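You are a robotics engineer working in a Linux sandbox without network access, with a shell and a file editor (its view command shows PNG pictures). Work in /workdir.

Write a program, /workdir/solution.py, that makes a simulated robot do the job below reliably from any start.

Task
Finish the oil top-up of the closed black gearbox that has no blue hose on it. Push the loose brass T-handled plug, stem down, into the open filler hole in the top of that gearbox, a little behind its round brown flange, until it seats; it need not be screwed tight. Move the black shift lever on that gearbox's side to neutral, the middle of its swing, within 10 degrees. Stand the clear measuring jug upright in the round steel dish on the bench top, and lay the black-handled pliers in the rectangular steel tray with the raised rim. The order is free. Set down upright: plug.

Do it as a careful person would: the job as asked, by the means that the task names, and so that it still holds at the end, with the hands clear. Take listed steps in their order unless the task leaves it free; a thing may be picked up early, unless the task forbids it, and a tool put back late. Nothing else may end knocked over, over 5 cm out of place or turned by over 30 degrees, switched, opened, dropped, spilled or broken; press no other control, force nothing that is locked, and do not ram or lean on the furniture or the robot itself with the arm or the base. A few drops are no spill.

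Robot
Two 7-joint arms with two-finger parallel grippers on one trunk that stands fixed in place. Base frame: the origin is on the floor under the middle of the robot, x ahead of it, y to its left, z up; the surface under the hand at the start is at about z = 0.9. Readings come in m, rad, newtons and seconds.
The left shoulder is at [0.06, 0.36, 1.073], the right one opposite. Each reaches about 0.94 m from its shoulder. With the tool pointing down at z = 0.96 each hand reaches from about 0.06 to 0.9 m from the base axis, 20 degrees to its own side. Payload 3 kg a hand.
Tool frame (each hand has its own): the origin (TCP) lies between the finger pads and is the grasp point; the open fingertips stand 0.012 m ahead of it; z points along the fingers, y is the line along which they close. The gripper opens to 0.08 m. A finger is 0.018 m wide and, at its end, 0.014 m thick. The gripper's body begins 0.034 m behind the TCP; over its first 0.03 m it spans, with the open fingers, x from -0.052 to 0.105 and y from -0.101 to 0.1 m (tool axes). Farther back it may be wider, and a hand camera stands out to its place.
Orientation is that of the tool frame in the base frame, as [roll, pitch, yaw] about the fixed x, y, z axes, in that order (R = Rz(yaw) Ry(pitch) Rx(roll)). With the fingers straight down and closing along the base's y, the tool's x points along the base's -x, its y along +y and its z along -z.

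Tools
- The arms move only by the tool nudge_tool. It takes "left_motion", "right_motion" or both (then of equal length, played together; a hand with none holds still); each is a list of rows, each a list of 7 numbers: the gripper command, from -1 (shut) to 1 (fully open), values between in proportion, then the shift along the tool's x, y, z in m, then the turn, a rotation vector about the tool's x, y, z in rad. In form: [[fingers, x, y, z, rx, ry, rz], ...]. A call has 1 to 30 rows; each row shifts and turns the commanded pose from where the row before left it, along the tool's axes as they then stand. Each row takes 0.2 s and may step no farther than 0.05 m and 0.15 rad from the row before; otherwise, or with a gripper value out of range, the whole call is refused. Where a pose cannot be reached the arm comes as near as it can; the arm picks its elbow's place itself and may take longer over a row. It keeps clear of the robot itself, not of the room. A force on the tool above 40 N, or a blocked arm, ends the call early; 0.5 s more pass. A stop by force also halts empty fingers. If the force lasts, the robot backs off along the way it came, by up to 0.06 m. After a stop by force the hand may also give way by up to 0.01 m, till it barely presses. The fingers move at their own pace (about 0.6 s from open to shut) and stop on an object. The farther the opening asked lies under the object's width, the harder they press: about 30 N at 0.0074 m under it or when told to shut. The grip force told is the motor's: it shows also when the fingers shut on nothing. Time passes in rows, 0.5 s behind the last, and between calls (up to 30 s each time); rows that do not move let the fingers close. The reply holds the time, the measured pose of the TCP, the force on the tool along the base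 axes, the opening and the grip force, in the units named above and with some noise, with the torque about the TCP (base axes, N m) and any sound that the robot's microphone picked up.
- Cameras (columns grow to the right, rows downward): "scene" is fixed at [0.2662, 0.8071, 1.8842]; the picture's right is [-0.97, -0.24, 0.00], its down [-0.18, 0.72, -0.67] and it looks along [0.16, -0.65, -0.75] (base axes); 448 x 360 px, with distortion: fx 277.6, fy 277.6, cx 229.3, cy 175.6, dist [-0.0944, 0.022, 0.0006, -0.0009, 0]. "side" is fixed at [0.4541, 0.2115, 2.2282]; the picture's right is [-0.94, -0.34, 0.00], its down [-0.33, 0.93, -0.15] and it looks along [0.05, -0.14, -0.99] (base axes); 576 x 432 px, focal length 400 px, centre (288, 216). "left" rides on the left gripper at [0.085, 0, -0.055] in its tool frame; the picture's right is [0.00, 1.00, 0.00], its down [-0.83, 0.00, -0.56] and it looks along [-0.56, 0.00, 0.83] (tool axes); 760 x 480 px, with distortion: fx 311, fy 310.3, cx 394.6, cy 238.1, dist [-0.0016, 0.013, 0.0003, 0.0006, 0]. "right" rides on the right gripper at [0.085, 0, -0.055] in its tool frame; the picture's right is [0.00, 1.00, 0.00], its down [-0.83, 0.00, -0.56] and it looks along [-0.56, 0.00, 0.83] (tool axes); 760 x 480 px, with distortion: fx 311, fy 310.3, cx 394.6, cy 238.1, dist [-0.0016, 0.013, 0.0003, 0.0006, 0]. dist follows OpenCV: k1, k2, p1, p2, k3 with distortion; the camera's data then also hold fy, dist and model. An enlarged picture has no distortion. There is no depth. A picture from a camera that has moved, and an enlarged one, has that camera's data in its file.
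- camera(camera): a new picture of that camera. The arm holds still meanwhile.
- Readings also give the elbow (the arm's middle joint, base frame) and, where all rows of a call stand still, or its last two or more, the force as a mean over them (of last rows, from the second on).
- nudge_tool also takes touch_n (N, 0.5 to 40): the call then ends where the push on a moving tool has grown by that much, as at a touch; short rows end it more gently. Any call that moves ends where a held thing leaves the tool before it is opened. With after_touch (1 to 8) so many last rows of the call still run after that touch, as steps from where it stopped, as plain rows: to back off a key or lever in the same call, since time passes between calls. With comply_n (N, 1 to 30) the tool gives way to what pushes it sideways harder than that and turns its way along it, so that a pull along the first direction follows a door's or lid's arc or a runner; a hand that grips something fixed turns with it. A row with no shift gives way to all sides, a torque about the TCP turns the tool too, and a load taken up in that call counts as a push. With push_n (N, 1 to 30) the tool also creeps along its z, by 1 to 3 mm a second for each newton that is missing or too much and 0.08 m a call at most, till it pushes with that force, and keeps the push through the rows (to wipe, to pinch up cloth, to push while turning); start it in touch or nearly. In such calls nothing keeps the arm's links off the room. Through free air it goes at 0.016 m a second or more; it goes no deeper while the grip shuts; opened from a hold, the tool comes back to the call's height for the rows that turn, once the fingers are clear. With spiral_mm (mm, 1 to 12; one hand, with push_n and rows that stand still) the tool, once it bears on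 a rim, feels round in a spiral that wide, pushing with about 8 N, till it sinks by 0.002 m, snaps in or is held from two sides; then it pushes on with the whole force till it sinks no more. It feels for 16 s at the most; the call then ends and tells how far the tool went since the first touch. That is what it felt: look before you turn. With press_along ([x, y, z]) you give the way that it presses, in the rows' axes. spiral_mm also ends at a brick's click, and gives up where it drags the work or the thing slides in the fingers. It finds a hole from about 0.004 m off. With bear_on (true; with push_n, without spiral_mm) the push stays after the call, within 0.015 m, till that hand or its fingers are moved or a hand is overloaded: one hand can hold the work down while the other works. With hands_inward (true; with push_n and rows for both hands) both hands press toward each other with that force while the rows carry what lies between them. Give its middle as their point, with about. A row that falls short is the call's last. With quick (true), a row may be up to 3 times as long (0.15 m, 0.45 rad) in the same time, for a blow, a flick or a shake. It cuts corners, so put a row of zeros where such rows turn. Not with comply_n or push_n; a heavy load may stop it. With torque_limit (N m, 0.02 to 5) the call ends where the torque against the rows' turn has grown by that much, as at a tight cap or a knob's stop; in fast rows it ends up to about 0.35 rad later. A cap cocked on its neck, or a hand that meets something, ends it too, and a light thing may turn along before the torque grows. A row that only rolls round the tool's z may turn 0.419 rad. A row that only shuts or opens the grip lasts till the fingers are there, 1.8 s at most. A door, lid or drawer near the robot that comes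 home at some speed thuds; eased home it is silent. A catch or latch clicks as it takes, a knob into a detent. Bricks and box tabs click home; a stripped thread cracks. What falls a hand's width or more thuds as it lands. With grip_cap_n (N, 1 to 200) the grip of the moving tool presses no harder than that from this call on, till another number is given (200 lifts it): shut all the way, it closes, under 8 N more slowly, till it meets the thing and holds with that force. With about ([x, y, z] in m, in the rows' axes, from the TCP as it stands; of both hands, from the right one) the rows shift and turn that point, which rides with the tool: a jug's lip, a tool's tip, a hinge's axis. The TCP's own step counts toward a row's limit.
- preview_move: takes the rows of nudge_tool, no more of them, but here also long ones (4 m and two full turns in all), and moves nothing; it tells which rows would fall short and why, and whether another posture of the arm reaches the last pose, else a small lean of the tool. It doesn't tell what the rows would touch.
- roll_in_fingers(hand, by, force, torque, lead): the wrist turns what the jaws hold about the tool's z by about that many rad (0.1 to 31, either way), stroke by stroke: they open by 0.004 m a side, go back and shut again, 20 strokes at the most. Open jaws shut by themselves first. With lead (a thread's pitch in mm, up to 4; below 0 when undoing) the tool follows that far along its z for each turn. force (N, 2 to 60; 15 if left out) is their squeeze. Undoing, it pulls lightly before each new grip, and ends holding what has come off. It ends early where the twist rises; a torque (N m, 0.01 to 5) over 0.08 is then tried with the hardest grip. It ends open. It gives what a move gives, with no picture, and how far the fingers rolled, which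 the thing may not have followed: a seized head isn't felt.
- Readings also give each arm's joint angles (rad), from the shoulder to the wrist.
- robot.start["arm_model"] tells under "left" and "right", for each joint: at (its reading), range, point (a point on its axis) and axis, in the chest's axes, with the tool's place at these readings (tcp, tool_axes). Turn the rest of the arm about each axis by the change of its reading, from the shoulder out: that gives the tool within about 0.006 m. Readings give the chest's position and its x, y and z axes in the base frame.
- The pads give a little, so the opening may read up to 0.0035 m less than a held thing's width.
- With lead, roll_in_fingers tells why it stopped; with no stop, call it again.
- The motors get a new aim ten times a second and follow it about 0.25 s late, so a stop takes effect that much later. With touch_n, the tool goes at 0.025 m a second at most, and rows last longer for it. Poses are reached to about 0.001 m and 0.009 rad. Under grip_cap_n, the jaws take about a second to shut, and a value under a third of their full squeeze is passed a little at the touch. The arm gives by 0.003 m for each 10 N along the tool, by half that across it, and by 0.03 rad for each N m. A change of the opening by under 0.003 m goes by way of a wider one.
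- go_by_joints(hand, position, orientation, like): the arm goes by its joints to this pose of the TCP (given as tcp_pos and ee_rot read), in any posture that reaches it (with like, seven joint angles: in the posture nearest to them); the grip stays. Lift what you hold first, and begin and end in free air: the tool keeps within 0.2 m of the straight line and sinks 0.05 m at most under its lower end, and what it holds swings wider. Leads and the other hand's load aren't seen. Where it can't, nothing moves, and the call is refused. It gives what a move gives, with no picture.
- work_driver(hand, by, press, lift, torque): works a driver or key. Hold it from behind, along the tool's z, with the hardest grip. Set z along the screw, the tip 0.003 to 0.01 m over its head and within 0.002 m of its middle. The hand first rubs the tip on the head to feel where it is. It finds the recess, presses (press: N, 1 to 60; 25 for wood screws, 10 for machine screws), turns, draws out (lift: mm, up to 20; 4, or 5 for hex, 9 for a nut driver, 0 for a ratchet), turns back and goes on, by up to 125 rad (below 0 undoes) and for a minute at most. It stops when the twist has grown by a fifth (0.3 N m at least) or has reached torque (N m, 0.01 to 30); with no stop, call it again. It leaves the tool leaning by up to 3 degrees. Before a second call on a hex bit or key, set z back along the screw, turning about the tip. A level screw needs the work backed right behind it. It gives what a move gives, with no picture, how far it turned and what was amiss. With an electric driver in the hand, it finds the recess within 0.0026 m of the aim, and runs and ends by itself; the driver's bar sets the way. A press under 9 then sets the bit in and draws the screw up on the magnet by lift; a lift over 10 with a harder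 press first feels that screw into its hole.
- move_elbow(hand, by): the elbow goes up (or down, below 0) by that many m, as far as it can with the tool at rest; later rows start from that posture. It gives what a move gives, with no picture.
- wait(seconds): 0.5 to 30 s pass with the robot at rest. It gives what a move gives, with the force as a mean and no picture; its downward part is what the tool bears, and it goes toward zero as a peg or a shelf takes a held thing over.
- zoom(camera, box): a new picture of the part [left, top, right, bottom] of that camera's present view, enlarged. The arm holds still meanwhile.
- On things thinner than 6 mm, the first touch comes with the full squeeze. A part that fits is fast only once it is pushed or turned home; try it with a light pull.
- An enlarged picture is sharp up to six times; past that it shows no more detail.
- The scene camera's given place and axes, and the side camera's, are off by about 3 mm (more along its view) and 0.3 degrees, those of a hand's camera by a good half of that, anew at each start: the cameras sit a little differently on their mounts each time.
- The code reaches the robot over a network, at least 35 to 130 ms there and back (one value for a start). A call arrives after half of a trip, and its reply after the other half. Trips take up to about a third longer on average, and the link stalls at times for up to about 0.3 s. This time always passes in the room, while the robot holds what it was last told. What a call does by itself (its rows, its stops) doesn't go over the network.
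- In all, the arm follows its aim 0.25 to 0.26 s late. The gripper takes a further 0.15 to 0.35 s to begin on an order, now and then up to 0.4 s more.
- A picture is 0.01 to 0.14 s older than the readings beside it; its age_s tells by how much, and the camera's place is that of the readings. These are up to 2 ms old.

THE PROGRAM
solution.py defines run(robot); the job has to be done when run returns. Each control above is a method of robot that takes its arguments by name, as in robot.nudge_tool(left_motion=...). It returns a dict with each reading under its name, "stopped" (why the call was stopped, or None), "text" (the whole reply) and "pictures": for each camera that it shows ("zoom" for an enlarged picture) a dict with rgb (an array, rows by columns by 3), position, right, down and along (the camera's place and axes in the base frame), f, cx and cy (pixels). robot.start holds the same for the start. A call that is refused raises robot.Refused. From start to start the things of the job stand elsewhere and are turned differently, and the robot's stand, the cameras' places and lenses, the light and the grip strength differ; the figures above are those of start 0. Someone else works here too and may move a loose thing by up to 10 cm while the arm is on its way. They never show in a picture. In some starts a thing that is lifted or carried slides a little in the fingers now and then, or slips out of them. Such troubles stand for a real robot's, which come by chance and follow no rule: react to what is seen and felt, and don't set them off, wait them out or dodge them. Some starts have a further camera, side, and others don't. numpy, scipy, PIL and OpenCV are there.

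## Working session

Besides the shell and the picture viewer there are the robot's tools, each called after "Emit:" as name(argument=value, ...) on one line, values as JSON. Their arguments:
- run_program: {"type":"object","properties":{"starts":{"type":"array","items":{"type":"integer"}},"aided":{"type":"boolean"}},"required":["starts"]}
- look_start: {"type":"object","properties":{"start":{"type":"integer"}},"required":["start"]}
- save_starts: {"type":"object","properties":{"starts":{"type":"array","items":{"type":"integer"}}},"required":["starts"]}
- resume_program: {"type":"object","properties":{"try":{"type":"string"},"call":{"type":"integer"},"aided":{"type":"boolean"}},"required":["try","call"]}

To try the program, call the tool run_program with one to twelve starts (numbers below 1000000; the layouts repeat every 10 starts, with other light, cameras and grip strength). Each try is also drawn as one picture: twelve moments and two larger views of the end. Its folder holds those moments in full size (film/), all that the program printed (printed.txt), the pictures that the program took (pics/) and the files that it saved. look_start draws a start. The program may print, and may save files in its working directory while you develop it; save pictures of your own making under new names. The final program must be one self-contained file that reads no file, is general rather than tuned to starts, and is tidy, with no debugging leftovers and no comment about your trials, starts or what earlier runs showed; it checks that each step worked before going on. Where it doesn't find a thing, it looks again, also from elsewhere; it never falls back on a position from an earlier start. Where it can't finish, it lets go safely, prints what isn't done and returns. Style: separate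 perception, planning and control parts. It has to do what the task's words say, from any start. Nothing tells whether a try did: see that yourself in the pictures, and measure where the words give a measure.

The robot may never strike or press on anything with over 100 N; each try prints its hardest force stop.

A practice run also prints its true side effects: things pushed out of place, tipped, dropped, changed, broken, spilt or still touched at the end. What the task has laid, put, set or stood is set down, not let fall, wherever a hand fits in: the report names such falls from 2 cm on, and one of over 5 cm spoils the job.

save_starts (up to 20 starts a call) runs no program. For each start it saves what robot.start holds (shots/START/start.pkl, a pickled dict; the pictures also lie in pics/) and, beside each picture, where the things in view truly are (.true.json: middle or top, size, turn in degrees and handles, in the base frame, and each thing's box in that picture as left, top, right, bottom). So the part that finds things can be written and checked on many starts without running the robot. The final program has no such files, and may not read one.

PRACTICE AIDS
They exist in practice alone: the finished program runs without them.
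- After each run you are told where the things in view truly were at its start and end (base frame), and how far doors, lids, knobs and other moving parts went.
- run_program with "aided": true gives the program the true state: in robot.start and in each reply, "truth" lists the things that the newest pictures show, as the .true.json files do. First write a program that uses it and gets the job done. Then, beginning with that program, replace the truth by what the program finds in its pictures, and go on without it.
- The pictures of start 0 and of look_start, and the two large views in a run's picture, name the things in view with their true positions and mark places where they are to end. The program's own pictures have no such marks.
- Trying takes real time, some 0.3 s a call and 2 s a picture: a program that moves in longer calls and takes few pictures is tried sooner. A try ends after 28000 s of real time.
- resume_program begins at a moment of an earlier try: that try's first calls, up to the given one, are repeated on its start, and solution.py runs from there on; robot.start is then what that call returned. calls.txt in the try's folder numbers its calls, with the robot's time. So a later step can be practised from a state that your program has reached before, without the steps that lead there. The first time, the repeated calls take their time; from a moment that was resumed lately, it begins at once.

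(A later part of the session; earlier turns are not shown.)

View /workdir/v/left0.png

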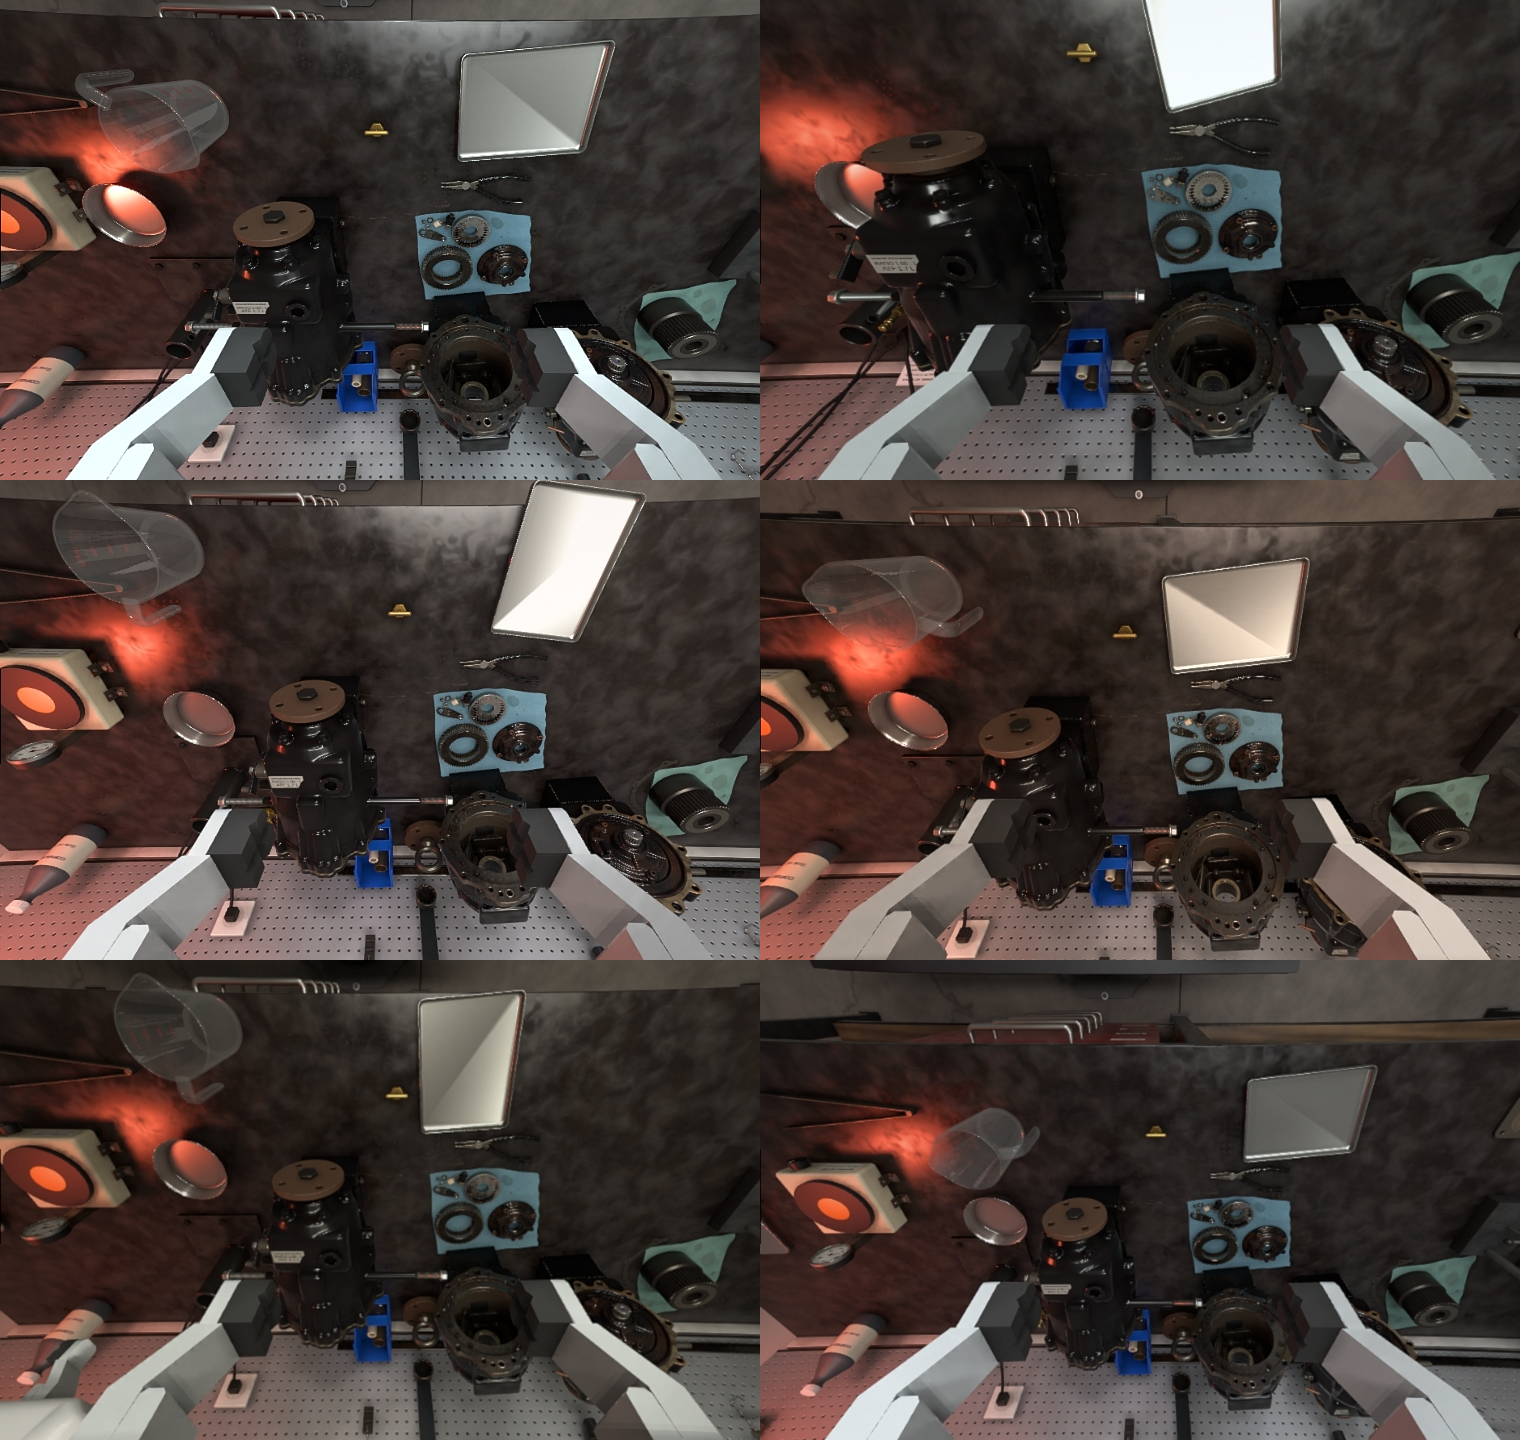

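View /workdir/v/right0.png

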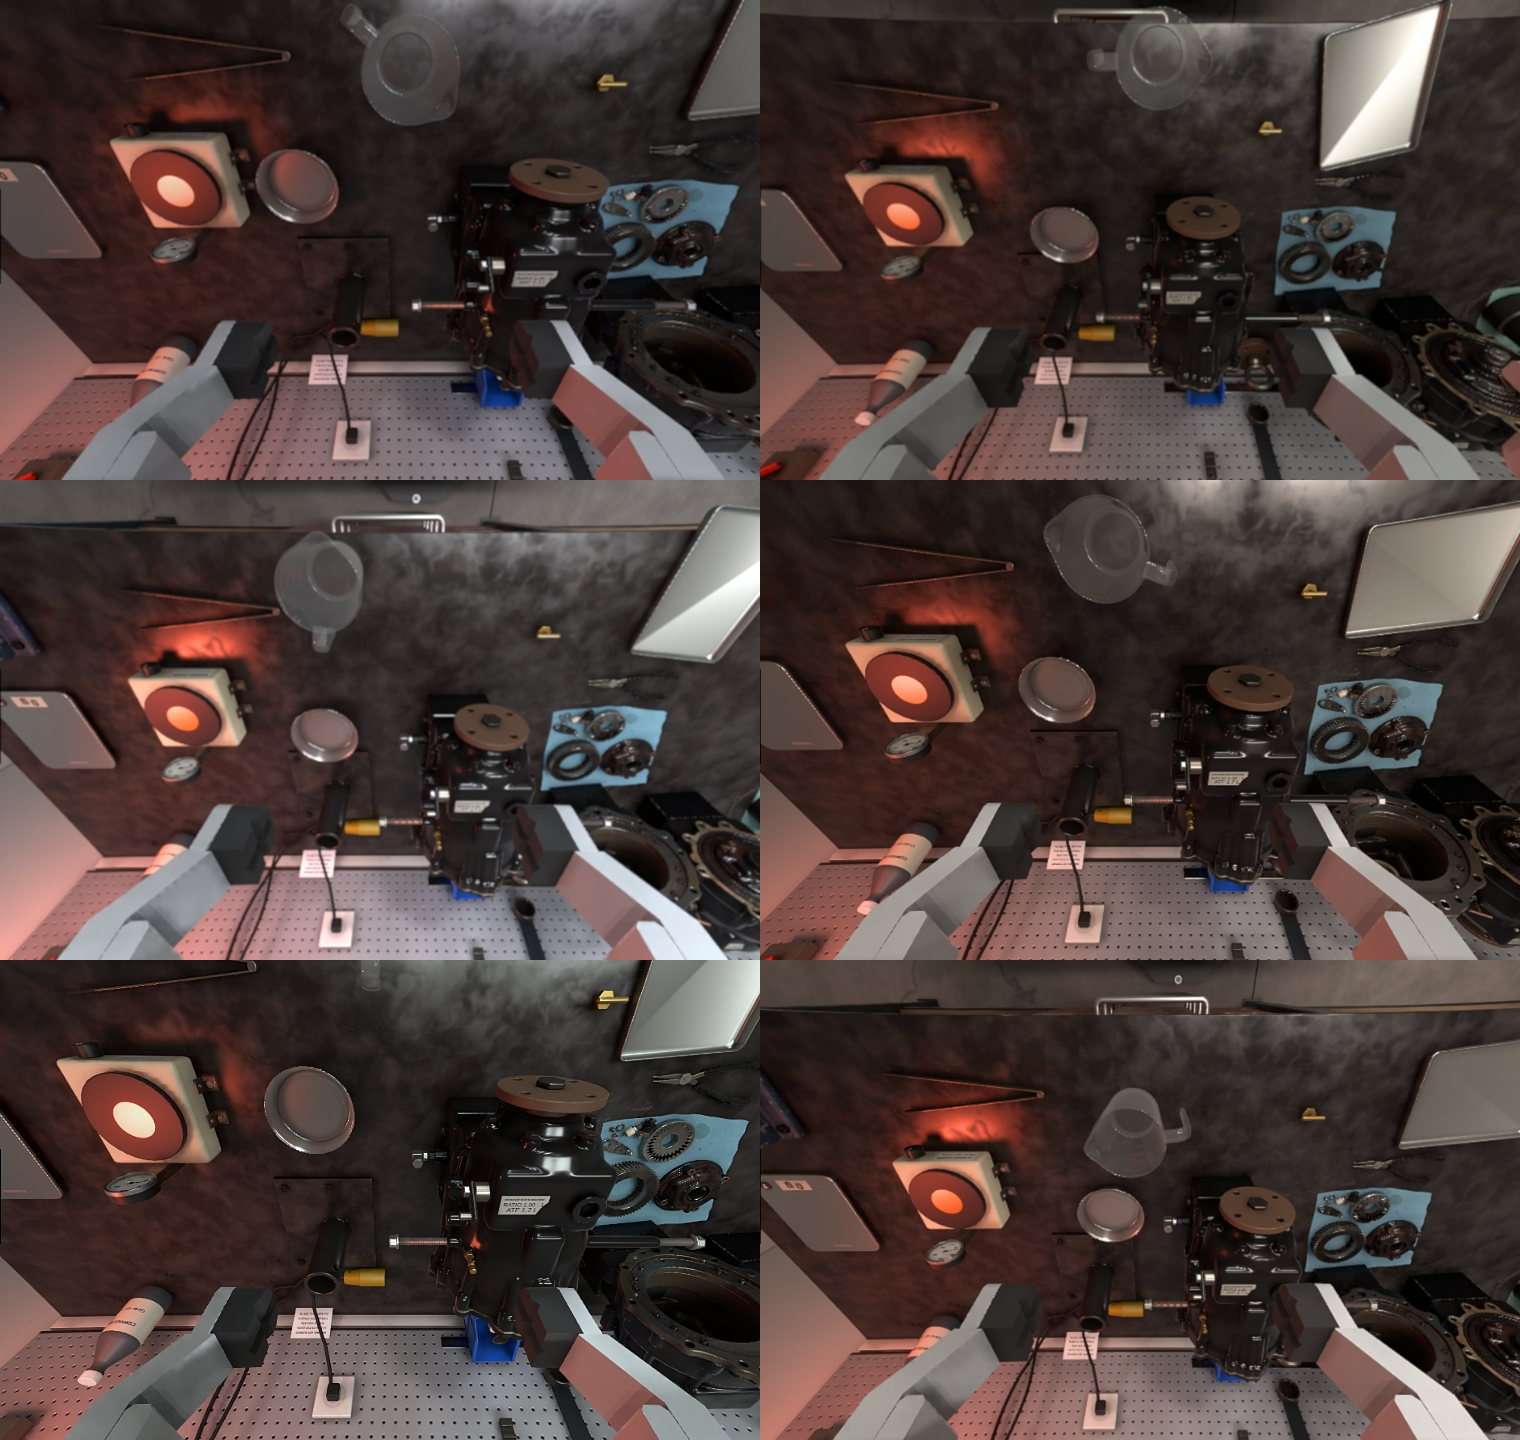

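View /workdir/v/scene.png

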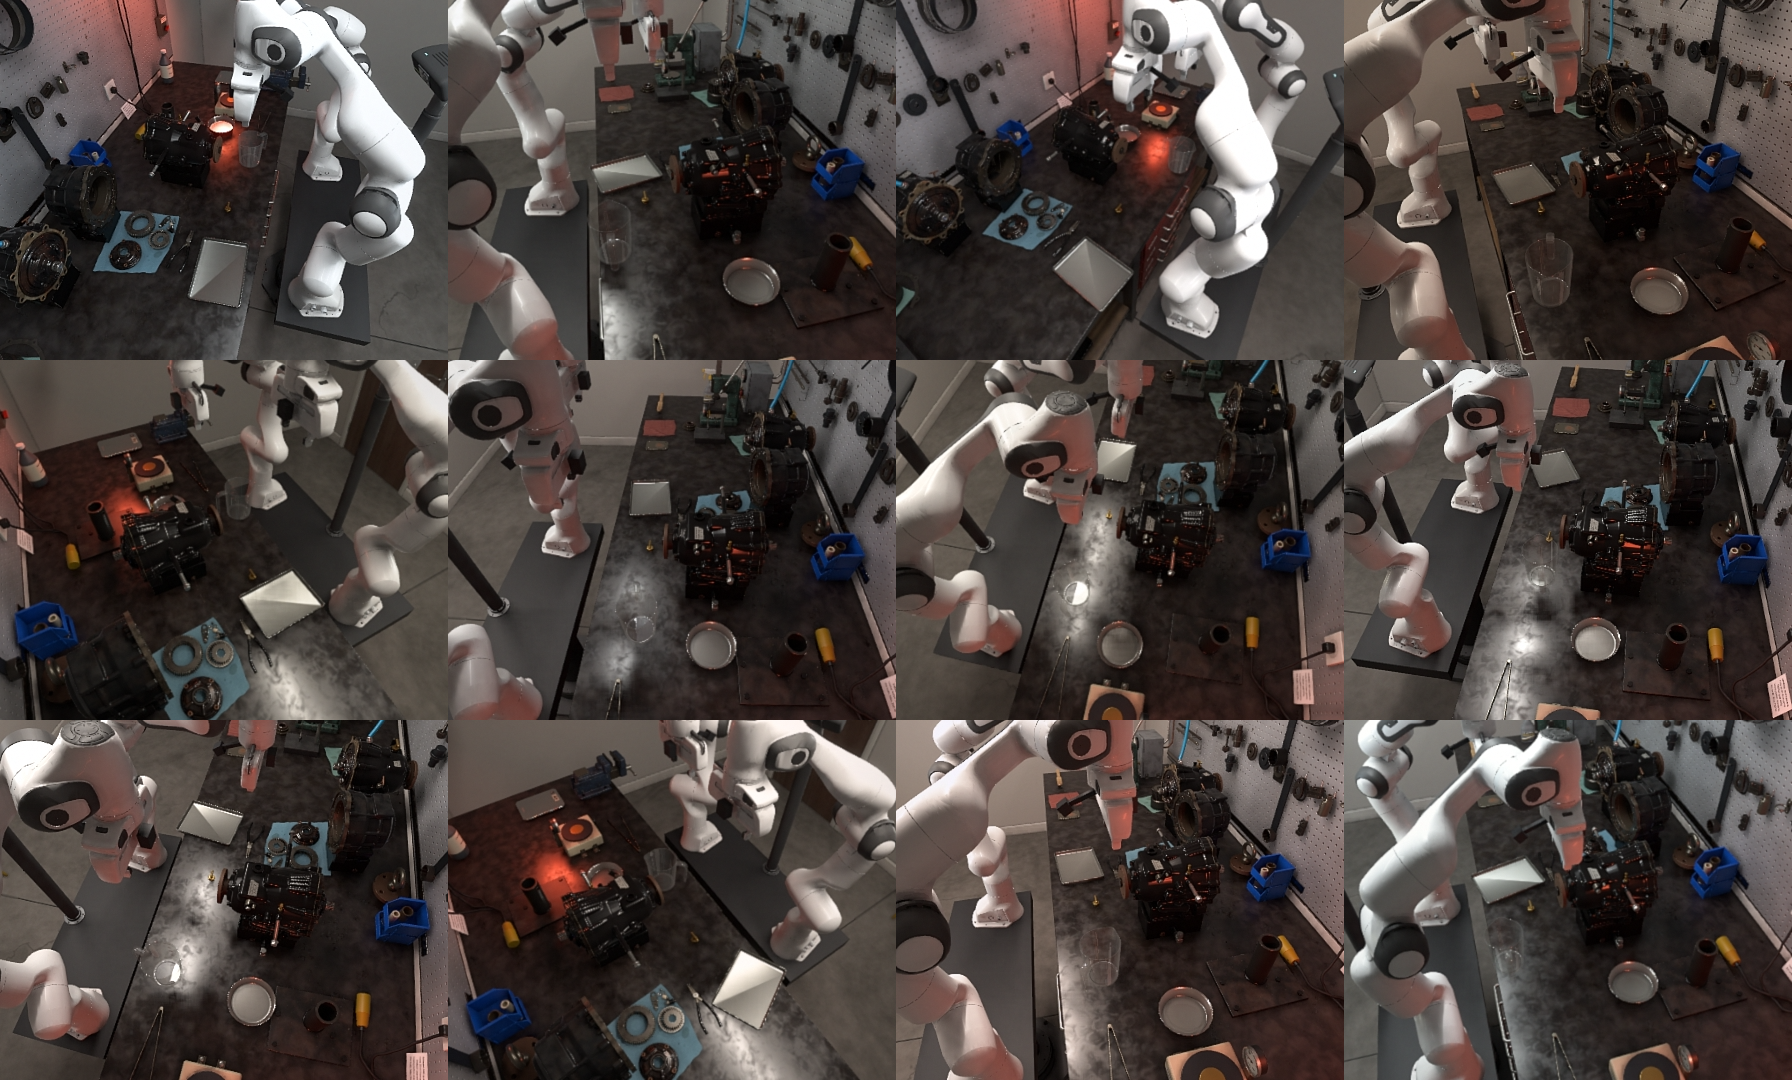

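```bash
cd /workdir; mkdir -p dev; cat > dev/base.py <<'E'
import math, pickle
import cv2
import numpy as np
from scipy.spatial.transform import Rotation as Rot

def down(yaw=0.0, lean=0.0):
    """Tool down; yaw 0: camera on the robot's side. lean>0 tilts the fingers toward the camera side"""
    R = Rot.from_euler('z', yaw).as_matrix() @ np.diag([-1.0, 1.0, -1.0])
    return R @ Rot.from_euler('y', lean).as_matrix()

CAM = np.array([0.085, 0, -0.055]); AX = np.array([-0.563, 0, 0.8264])
class Arm:
    def __init__(s, robot, hand):
        s.robot, s.hand = robot, hand
        s.grip = 1.0
        s.read(robot.start)
    def read(s, r):
        s.r = r
        s.p = np.array(r[s.hand + '_tcp_pos']); s.R = Rot.from_euler('xyz', r[s.hand + '_ee_rot']).as_matrix()
        return r
    def rows(s, p, R, step=0.04, turn=0.12, frm=None):
        p0, R0 = frm if frm else (s.p, s.R)
        rv = Rot.from_matrix(R0.T @ R).as_rotvec(); d = np.array(p) - p0
        n = max(1, math.ceil(np.linalg.norm(d) / step), math.ceil(np.linalg.norm(rv) / turn))
        out = []
        for i in range(n):
            Ri = R0 @ Rot.from_rotvec(rv * i / n).as_matrix()
            out.append([s.grip, *map(float, Ri.T @ d / n), *map(float, rv / n)])
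        return out
    def nudge(s, rows, **k):
        return s.read(s.robot.nudge_tool(**{s.hand + '_motion': rows}, **k))
    def move(s, p, R=None, step=0.04, turn=0.12, **k):
        R = s.R if R is None else R
        rows = s.rows(p, R, step, turn)
        for i in range(0, len(rows), 30):
            r = s.nudge(rows[i:i + 30], **k)
            if r['stopped']: break
        print(s.hand, 'move', np.round(p, 4), 'err', np.round(s.p - p, 4), 'rot', round(np.linalg.norm(Rot.from_matrix(s.R.T @ R).as_rotvec()), 3), r['stopped'], r[s.hand + '_ft_force'], r[s.hand+'_joint angles'], 't', r['t'])
        return r
    def hold(s, g, n=1, **k):
        s.grip = g
        r = s.nudge([[g, 0, 0, 0, 0, 0, 0]] * n, **k)
        print(s.hand, 'grip', r[s.hand + '_gripper_width'], r[s.hand + '_grasp_force'], r[s.hand + '_ft_force'], r[s.hand + '_wrist_torque'], r['stopped'])
        return r
    def view(s, target, dist, yaw=0.0, lean=0.0, up=0.0):
        R = down(yaw, lean)
        ax = Rot.from_euler('y', up).as_matrix() @ AX
        return s.move(np.array(target) - R @ (CAM + dist * ax), R)

def proj(c, P):
    d = np.atleast_2d(P) - c['position']
    z = d @ c['along']; x = d @ c['right'] / z; y = d @ c['down'] / z
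    if 'dist' in c:
        k1, k2, p1, p2, k3 = c['dist']; r2 = x * x + y * y; k = 1 + k1 * r2 + k2 * r2 ** 2 + k3 * r2 ** 3
        x, y = x * k + 2 * p1 * x * y + p2 * (r2 + 2 * x * x), y * k + p1 * (r2 + 2 * y * y) + 2 * p2 * x * y
    return np.stack([c['cx'] + c['f'] * x, c['cy'] + c.get('fy', c['f']) * y], -1)

SAVED = {}
def shot(robot, cam, name, at=None, half=None):
    r = robot.camera(camera=cam); c = r['pictures'][cam]
    SAVED[name] = dict(c, truth=r.get('truth'))
    if at is not None:
        zoom(robot, cam, c, name + '_z', at, half)
    pickle.dump(SAVED, open('saved.pkl', 'wb'))
    return c
def zoom(robot, cam, c, name, at, half):
    u, v = proj(c, at)[0]; h = half * c['f'] / (np.array(at) - c['position']) @ np.zeros(3) if False else half * c['f'] / float((np.array(at) - c['position']) @ c['along'])
    H, W = c['rgb'].shape[:2]
    box = [int(max(0, u - h)), int(max(0, v - h)), int(min(W, u + h)), int(min(H, v + h))]
    r = robot.zoom(camera=cam, box=box)
    z = r['pictures']['zoom']; SAVED[name] = dict(z, box=box)
    print('zoom', name, box, z['rgb'].shape, z['f'], z['cx'], z['cy'], list(r['pictures']))
    return z
def truth(r):
    return {t['name']: t for t in r['truth']}
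E
cat > dev/e1.py <<'E'
def run(robot):
    T = truth(robot.start)
    print(T.keys())
    L, Rr = Arm(robot, 'left'), Arm(robot, 'right')
    piv = np.array(T['bolted shift lever']['pivot']); hole = piv + [0.006, 0.101, 0.023]
    plug = np.array(T['oil filler plug']['centre'])
    r = Rr.move([0.35, -0.3, 1.4])
    print(r['text']); print(r.keys(), r['pictures'].keys())
    L.view(hole, 0.25, 0, 0); shot(robot, 'left', 'hole0', hole, 0.05)
    L.view(hole, 0.25, 0, 0.5); shot(robot, 'left', 'hole1', hole, 0.05)
    L.move([0.40, 0.2, 1.35], down())
    L.view(plug, 0.22, 0, 0); shot(robot, 'left', 'plug0', plug, 0.04)
    pl = np.array(T['circlip pliers']['centre'])
    L.view(pl, 0.3, 0, 0.3); shot(robot, 'left', 'pliers0', pl, 0.11)
    L.move([0.35, 0.35, 1.3], down())
    Rr.view(piv + [0, -0.02, 0.0], 0.28, np.pi / 2, -0.2); shot(robot, 'right', 'lever0', piv + [0, -0.02, 0.0], 0.06)
    Rr.view(piv + [0, -0.02, 0.0], 0.28, 0, 0.4); shot(robot, 'right', 'lever1', piv + [0, -0.02, 0.0], 0.06)
    Rr.move([0.45, -0.25, 1.35], down())
    jug = np.array(T['measuring jug']['centre'])
    Rr.view(jug, 0.35, 0, 0.2); shot(robot, 'right', 'jug0', jug, 0.12)
    d = np.array(T['parts dish']['top'])
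    Rr.view(d, 0.35, 0, 0.2); shot(robot, 'right', 'dish0', d, 0.09)
E
sed -i 's/ half \* c\[.f.\] \/ (np.array(at) - c\[.position.\]) @ np.zeros(3) if False else//' dev/base.py; cat dev/base.py dev/e1.py > solution.py
```

```text
(no output)
```

Emit:
run_program(starts=[0], aided=true)

```text
start 0: the program ran to its end; ended at 26 s after 28 calls; force stops 0; side effects: none; picture: runs/002_start0/film.png
truly, at the start (base frame, m): oil filler plug middle [0.44, 0.15, 0.918], turned -90.0 degrees; bolted gearbox middle [0.686, 0.03, 1.065], turned 90.0 degrees; bolted shift lever middle [0.615, -0.068, 1.171], turned to 31.9 degrees (shut -32.0, open 32.0); measuring jug middle [0.402, -0.18, 0.972], turned -129.0 degrees; parts dish top [0.611, -0.368, 0.914], turned -177.0 degrees; circlip pliers middle [0.572, 0.369, 0.905], turned -90.0 degrees; drying tray top [0.4, 0.416, 0.901], turned 94.0 degrees; inner mounting bolt middle [0.7, -0.157, 1.148], turned to 0.0 degrees (shut 0.0, open 14283.0); bolted output coupling middle [0.52, 0.01, 1.112], turned to 0.0 degrees (shut 0.0, open 360.0); bolt shank middle [0.7, -0.12, 1.148], slid to 0.0 (shut 0.0, open 0.063); bolt shank middle [0.7, 0.206, 1.149], slid to 0.0 (shut 0.0, open 0.042); outer mounting bolt middle [0.7, 0.233, 1.149], turned to 0.0 degrees (shut 0.0, open 9474.0)
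truly, at the end (base frame, m): oil filler plug middle [0.44, 0.15, 0.918], turned -90.0 degrees; bolted gearbox middle [0.686, 0.03, 1.065], turned 90.0 degrees; bolted shift lever middle [0.615, -0.068, 1.171], turned to 31.9 degrees (shut -32.0, open 32.0); measuring jug middle [0.402, -0.18, 0.972], turned -129.0 degrees; parts dish top [0.611, -0.368, 0.914], turned -177.0 degrees; circlip pliers middle [0.572, 0.369, 0.905], turned -90.0 degrees; drying tray top [0.4, 0.416, 0.901], turned 94.0 degrees; steel parts dish middle [0.611, -0.368, 0.921], turned -177.0 degrees; gauge needle middle [0.68, -0.56, 1.032], turned to 26.9 degrees (shut 0.0, open 270.0); bolt shank middle [0.7, -0.12, 1.148], slid to 0.0 (shut 0.0, open 0.063); steel tongs middle [0.415, -0.486, 0.908], turned -90.0 degrees; heater dial middle [0.505, -0.618, 0.936], turned to 0.0 degrees (shut 0.0, open 90.0); bolted output coupling middle [0.52, 0.01, 1.112], turned to 0.0 degrees (shut 0.0, open 360.0); outer mounting bolt middle [0.7, 0.233, 1.149], turned to 0.0 degrees (shut 0.0, open 9474.0); drying tray middle [0.4, 0.416, 0.909], turned 94.0 degrees; bolt shank middle [0.7, 0.206, 1.149], slid to 0.0 (shut 0.0, open 0.042)
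truly, parts that move: bolted shift lever turns from -32 (shut) to 32 (open) degrees: 31.9 at the start, 31.9 to 31.9 on the way, 31.9 at the end; inner mounting bolt turns from 0 (shut) to 14283 (open) degrees: 0 at the start, 0 to 0 on the way, 0 at the end; bolted output coupling turns from 0 (shut) to 360 (open) degrees: 0 at the start, 0 to 0 on the way, 0 at the end; bolt shank slides from 0 (shut) to 63 (open) mm: 0 at the start, 0 to 0 on the way, 0 at the end; bolt shank slides from 0 (shut) to 42 (open) mm: 0 at the start, 0 to 0 on the way, 0 at the end; outer mounting bolt turns from 0 (shut) to 9474 (open) degrees: 0 at the start, 0 to 0 on the way, 0 at the end; bolted input shaft turns from 0 (shut) to 360 (open) degrees: 0 at the start, 0 to 0 on the way, 0 at the end; pliers handle turns from 0 (shut) to 14 (open) degrees: -0 at the start, -0 to -0 on the way, -0 at the end
ue', 'right_gripper_width', 'right_grasp_force', 'right_joint angles', 'right_elbow', "right joints allow a turn about the tool's z of", 'chest position', 'chest axes', 'truth', 'pictures']) dict_keys([])
left move [0.5612 0.047  1.3406] err [-0.0009  0.0002  0.0007] rot 0.001 None [-0.5, -0.2, 0.3] [0.337, 0.262, 0.297, 1.023, -0.079, 1.868, 0.6] t 3.4
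zoom hole0_z [331, 175, 457, 300] (479, 760, 3) 1188.5 382.4 241.9 ['zoom']
left move [0.6408 0.047  1.3488] err [-0.0626  0.0008 -0.0078] rot 0.4 None [-0.6, -0.8, -0.3] [0.408, 0.572, 0.286, 0.499, -0.11, 2.162, 0.599] t 4.8
zoom hole1_z [329, 175, 456, 302] (479, 760, 3) 1169.7 388.0 238.0 ['zoom']
left move [0.4  0.2  1.35] err [-0.0003 -0.0001 -0.0025] rot 0.005 None [0.4, 0.3, -0.9] [0.234, -0.48, 0.138, 1.829, 0.065, 1.787, 0.375] t 7.2
left move [0.4011 0.15   1.0448] err [-0.0008 -0.0022  0.0022] rot 0.002 None [-1.3, 0.8, 0.3] [0.276, -0.436, 0.271, 2.569, 0.134, 0.998, 0.447] t 9.3
zoom plug0_z [340, 180, 453, 292] (479, 760, 3) 1327.1 371.8 248.3 ['zoom']
left move [0.5489 0.369  1.1141] err [0.0017 0.0025 0.0004] rot 0.004 None [0.5, 0.5, -0.1] [0.037, -0.012, -0.056, 1.925, -0.009, 1.529, -0.021] t 11.6
zoom pliers0_z [277, 121, 506, 350] (479, 760, 3) 649.1 386.4 245.0 ['zoom']
left move [0.35 0.35 1.3 ] err [ 0.     -0.0021  0.    ] rot 0.008 None [-0.1, 0.5, 0.0] [0.049, -0.777, -0.002, 2.168, -0.005, 1.744, 0.045] t 13.8
right move [ 0.611  -0.1802  1.3244] err [-0.0007 -0.0011  0.001 ] rot 0.007 None [-0.8, -1.0, 0.9] [0.365, 0.11, -0.136, 1.292, 0.209, 1.698, -1.307] t 17.2
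zoom lever0_z [326, 172, 459, 305] (479, 760, 3) 1117.3 387.6 238.1 ['zoom']
right move [ 0.6128 -0.074   1.3568] err [-0.0026 -0.0573 -0.0174] rot 0.881 None [-0.1, 0.3, 0.0] [0.415, 0.559, -0.136, 0.511, 0.169, 2.199, -0.454] t 19.4
zoom lever1_z [343, 156, 483, 295] (479, 760, 3) 1069.3 316.8 282.8 ['zoom']
right move [ 0.45 -0.25  1.35] err [ 0.0002  0.0007 -0.0017] rot 0.005 None [0.9, 0.0, 0.1] [0.499, -0.393, -0.161, 1.752, -0.059, 1.775, 0.34] t 21.9
right move [ 0.3387 -0.18    1.2238] err [-0.0013 -0.0031  0.0017] rot 0.008 None [0.5, -0.2, -0.7] [0.538, -0.597, -0.021, 2.217, 0.082, 1.698, 0.522] t 23.5
zoom jug0_z [291, 132, 503, 344] (479, 760, 3) 701.2 374.7 239.6 ['zoom']
right move [ 0.5477 -0.368   1.1658] err [ 0.0024 -0.0003 -0.0014] rot 0.007 None [-0.1, -0.2, 0.9] [0.389, -0.101, -0.387, 1.902, -0.033, 1.534, 0.007] t 25.8
zoom dish0_z [312, 156, 473, 317] (479, 760, 3) 922.8 386.4 244.3 ['zoom']
```

```bash
cd /workdir; ls -R runs/002_start0 | head -60; head -c 2500 runs/002_start0/printed.txt; cat > dev/mont.py <<'E'
import sys,pickle,cv2,numpy as np
# usage: mont.py pkl out cols gamma names...
d=pickle.load(open(sys.argv[1],'rb')); cols=int(sys.argv[3]); g=float(sys.argv[4])
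ims=[]
for n in sys.argv[5:]:
    im=d[n]['rgb'][...,::-1]
    im=(255*(im/255.)**g).astype(np.uint8)
    c=np.zeros((480,760,3),np.uint8); c[:im.shape[0],:im.shape[1]]=im[:480,:760]
    cv2.putText(c,n,(5,20),0,0.6,(0,255,0),1); ims.append(c)
while len(ims)%cols: ims.append(np.zeros_like(ims[0]))
cv2.imwrite(sys.argv[2],np.vstack([np.hstack(ims[i:i+cols]) for i in range(0,len(ims),cols)]))
E
python3 dev/mont.py runs/002_start0/saved.pkl v/a.png 2 0.6 hole0_z hole1_z lever0_z lever1_z;python3 dev/mont.py runs/002_start0/saved.pkl v/b.png 2 0.8 plug0_z pliers0_z jug0_z dish0_z
```

```text
runs/002_start0:
calls.txt
film
film.png
pics
printed.txt
saved.pkl
solution.py

runs/002_start0/film:
00_0s.png
01_0s.png
02_7s.png
03_7s.png
04_14s.png
05_14s.png
06_19s.png
07_19s.png
08_26s.png
09_26s.png
10_26s.png
11_26s.png

runs/002_start0/pics:
000_left.json
000_left.png
000_right.json
000_right.png
000_scene.json
000_scene.png
000_side.json
000_side.png
003_left.json
003_left.png
004_zoom.json
004_zoom.png
006_left.json
006_left.png
007_zoom.json
007_zoom.png
011_left.json
011_left.png
012_zoom.json
012_zoom.png
014_left.json
014_left.png
015_zoom.json
015_zoom.png
019_right.json
019_right.png
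020_zoom.json
020_zoom.png
023_right.json
023_right.png
024_zoom.json
024_zoom.png
027_right.json
027_right.png
028_zoom.json
028_zoom.png
dict_keys(['oil filler plug', 'bolted gearbox', 'bolted shift lever', 'measuring jug', 'parts dish', 'circlip pliers', 'drying tray', 'inner mounting bolt', 'bolted output coupling', 'bolt shank', 'outer mounting bolt'])
right move [ 0.35 -0.3   1.4 ] err [ 0.0007  0.0011 -0.0012] rot 0.004 None [0.5, -0.2, -0.3] [0.154, -0.607, 0.026, 1.775, 0.019, 1.972, 0.182] t 1.4
t: 1.4
left_tcp_pos: [0.3686, 0.182, 1.4418]
left_ee_rot: [3.141, 0.0, 3.142]
left_ft_force: [0.0, -0.2, 0.0]
left_wrist_torque: [0.0, 0.06, 0.03]
left_gripper_width: 0.08
left_grasp_force: 0.0
left_joint angles: [0.257, -0.367, 0.173, 1.447, 0.07, 2.056, 0.449]
left_elbow: [0.02, 0.3574, 1.4001]
right_tcp_pos: [0.3507, -0.2989, 1.3988]
right_ee_rot: [3.138, 0.002, 3.142]
right_ft_force: [0.5, -0.2, -0.3]
right_wrist_torque: [-0.03, 0.0, -0.02]
right_gripper_width: 0.0802
right_grasp_force: 0.1
right_joint angles: [0.154, -0.607, 0.026, 1.775, 0.019, 1.972, 0.182]
right_elbow: [-0.0535, -0.3756, 1.3766]
right joints allow a turn about the tool's z of: [3.84, -5.585]
chest position: [0.0002, 0.0002, 1.0731]
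chest axes: [[1.0, -0.0001, -0.0002], [0.0001, 1.0, -0.0003], [0.0002, 0.0003, 1.0]]
dict_keys(['stopped', 'text', 't', 'left_tcp_pos', 'left_ee_rot', 'left_ft_force', 'left_wrist_torque', 'left_gripper_width', 'left_grasp_force', 'left_joint angles', 'left_elbow', 'right_tcp_pos', 'right_ee_rot', 'right_ft_force', 'right_wrist_torque', 'right_gripper_width', 'right_grasp_force', 'right_joint angles', 'right_elbow', "right joints allow a turn about the tool's z of", 'chest position', 'chest axes', 'truth', 'pictures']) dict_keys([])
left move [0.5612 0.047  1.3406] err [-0.0009  0.0002  0.0007] rot 0.001 None [-0.5, -0.2, 0.3] [0.337, 0.262, 0.297, 1.023, -0.079, 1.868, 0.6] t 3.4
zoom hole0_z [331, 175, 457, 300] (479, 760, 3) 1188.5 382.4 241.9 ['zoom']
left move [0.6408 0.047  1.3488] err [-0.0626  0.0008 -0.0078] rot 0.4 None [-0.6, -0.8, -0.3] [0.408, 0.572, 0.286, 0.499, -0.11, 2.162, 0.599] t 4.8
zoom hole1_z [329, 175, 456, 302] (479, 760, 3) 1169.7 388.0 238.0 ['zoom']
left move [0.4  0.2  1.35] err [-0.0003 -0.0001 -0.0025] rot 0.005 None [0.4, 0.3, -0.9] [0.234, -0.48, 0.138, 1.829, 0.065, 1.787, 0.375] t 7.2
left move [0.4011 0.15   1.0448] err [-0.0008 -0.0022  0.0022] rot 0.002 None [-1.3, 0.8, 0.3] [0.276, -0.436, 0.271, 2.569, 0.134, 0.998, 0.447] t 9.3
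zoom plug0_z [340, 180, 453, 292] (479, 760, 3) 1327.1 371.8 248.3 ['zoom']
left move [0.5489 0.369  1.1141] err [0.0017 0
```

View /workdir/v/a.png

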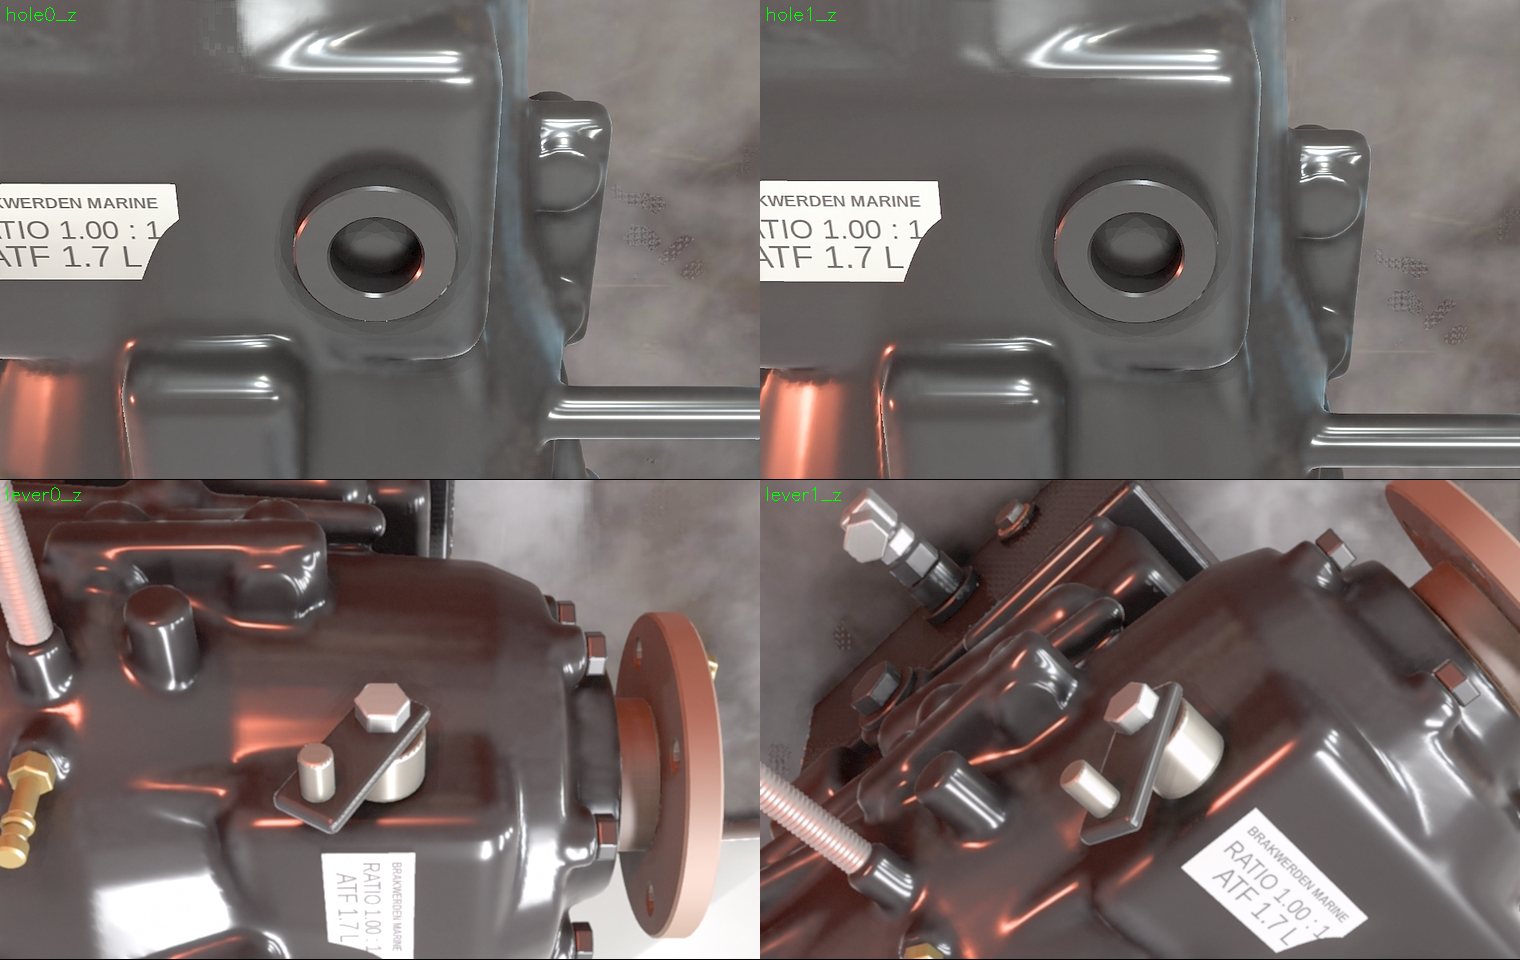

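View /workdir/v/b.png

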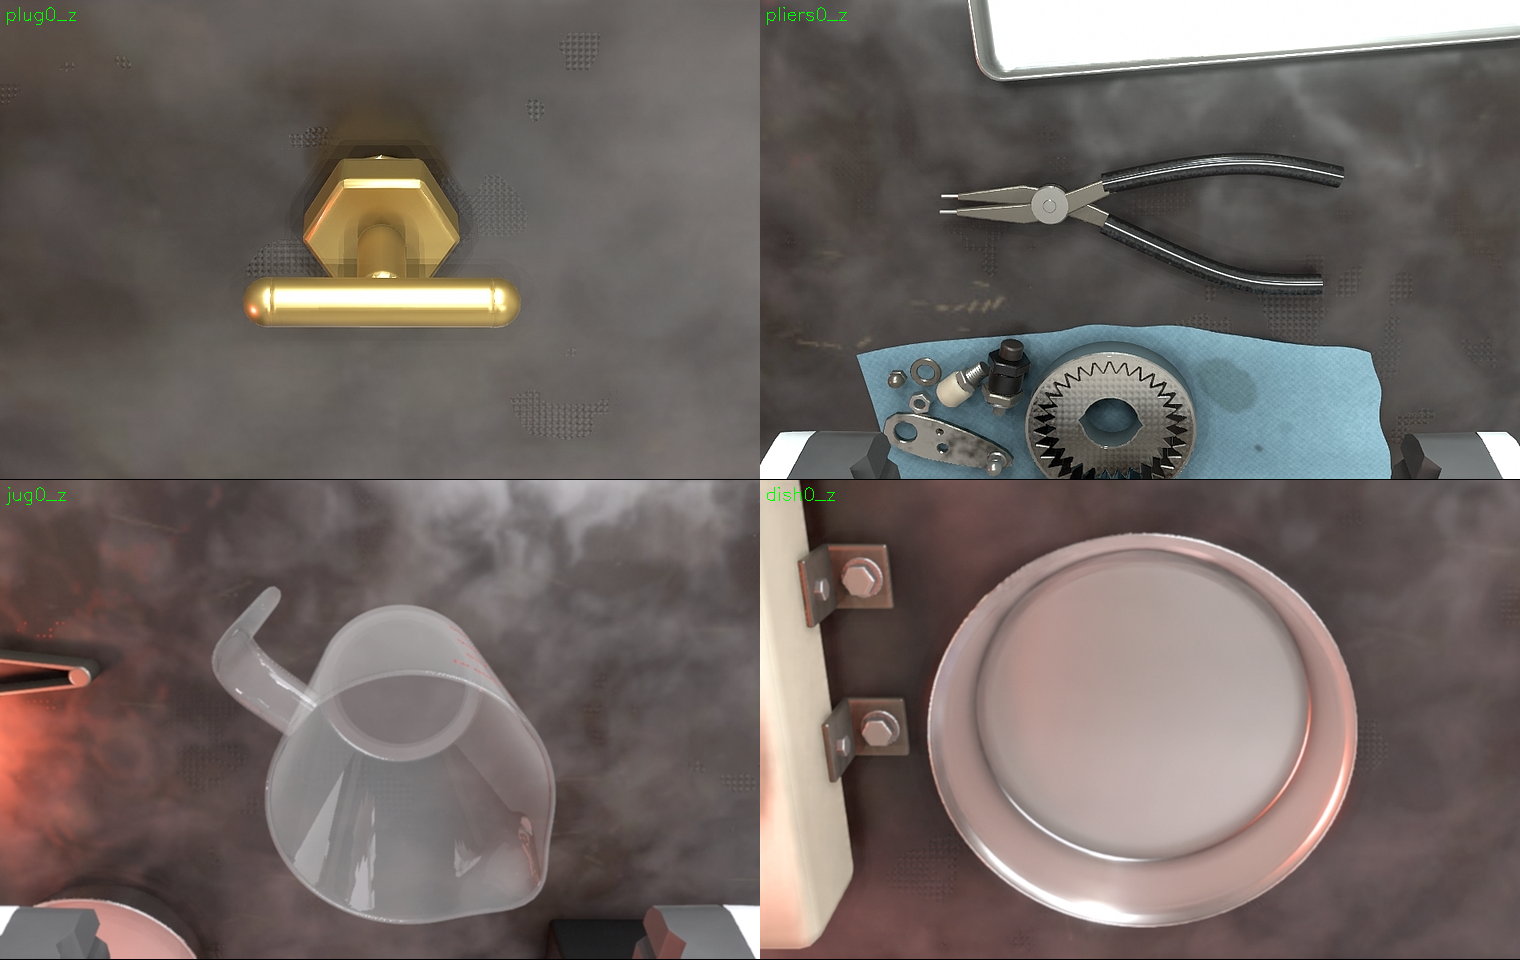

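```bash
cd /workdir; cat > dev/e2.py <<'E'
def run(robot):
    T = truth(robot.start)
    L, Rr = Arm(robot, 'left'), Arm(robot, 'right')
    piv = np.array(T['bolted shift lever']['pivot']); hole = piv + [0.006, 0.101, 0.023]
    plug = np.array(T['oil filler plug']['centre'])
    r = Rr.move([0.35, -0.4, 1.4])
    L.view(hole, 0.22, -np.pi/2, -0.6); shot(robot, 'left', 'hole2', hole, 0.04)
    L.view(hole, 0.35, -np.pi/2, -0.85); shot(robot, 'left', 'hole3', hole, 0.13)
    L.view(hole, 0.2, -np.pi/2, 0.3); shot(robot, 'left', 'hole4', hole, 0.04)
    L.move([0.40, 0.3, 1.35], down(-np.pi/2))
    L.view(plug, 0.28, -np.pi/2, -0.65); shot(robot, 'left', 'plug1', plug, 0.03)
    L.view(plug, 0.2, -np.pi/2, 0.5); shot(robot, 'left', 'plug2', plug, 0.03)
    pl = np.array(T['circlip pliers']['centre']); tr = np.array(T['drying tray']['top'])
    L.move([0.40, 0.3, 1.2], down())
    L.view(pl, 0.3, 0, -0.5); shot(robot, 'left', 'pliers1', pl, 0.07)
    L.view(tr, 0.4, 0, 0.5); shot(robot, 'left', 'tray0', tr, 0.13)
    L.view(tr, 0.35, -np.pi/2, -0.4); shot(robot, 'left', 'tray1', tr, 0.12)
    L.move([0.35, 0.35, 1.3], down())
    Rr.move([0.45, -0.3, 1.3], down(np.pi/2))
    lv = piv + [0, -0.02, 0.01]
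    Rr.view(lv, 0.25, np.pi / 2, -0.8); shot(robot, 'right', 'lever2', lv, 0.04)
    Rr.view(lv, 0.22, np.pi / 2, 0.4); shot(robot, 'right', 'lever3', lv, 0.04)
    Rr.move([0.45, -0.3, 1.3], down(np.pi/2))
    jug = np.array(T['measuring jug']['centre'])
    d = np.array(T['parts dish']['top'])
    Rr.view(d, 0.33, 0.3, -0.4); shot(robot, 'right', 'dish1', d, 0.07)
    Rr.move([0.4, -0.3, 1.25], down())
    Rr.view(jug, 0.33, 0, 0.55); shot(robot, 'right', 'jug1', jug, 0.11)
    Rr.move([0.45, -0.35, 1.25], down(2.2))
    Rr.view(jug, 0.36, 2.46, -0.55); shot(robot, 'right', 'jug2', jug, 0.11)
E
cat dev/base.py dev/e2.py > solution.py
```

```text
(no output)
```

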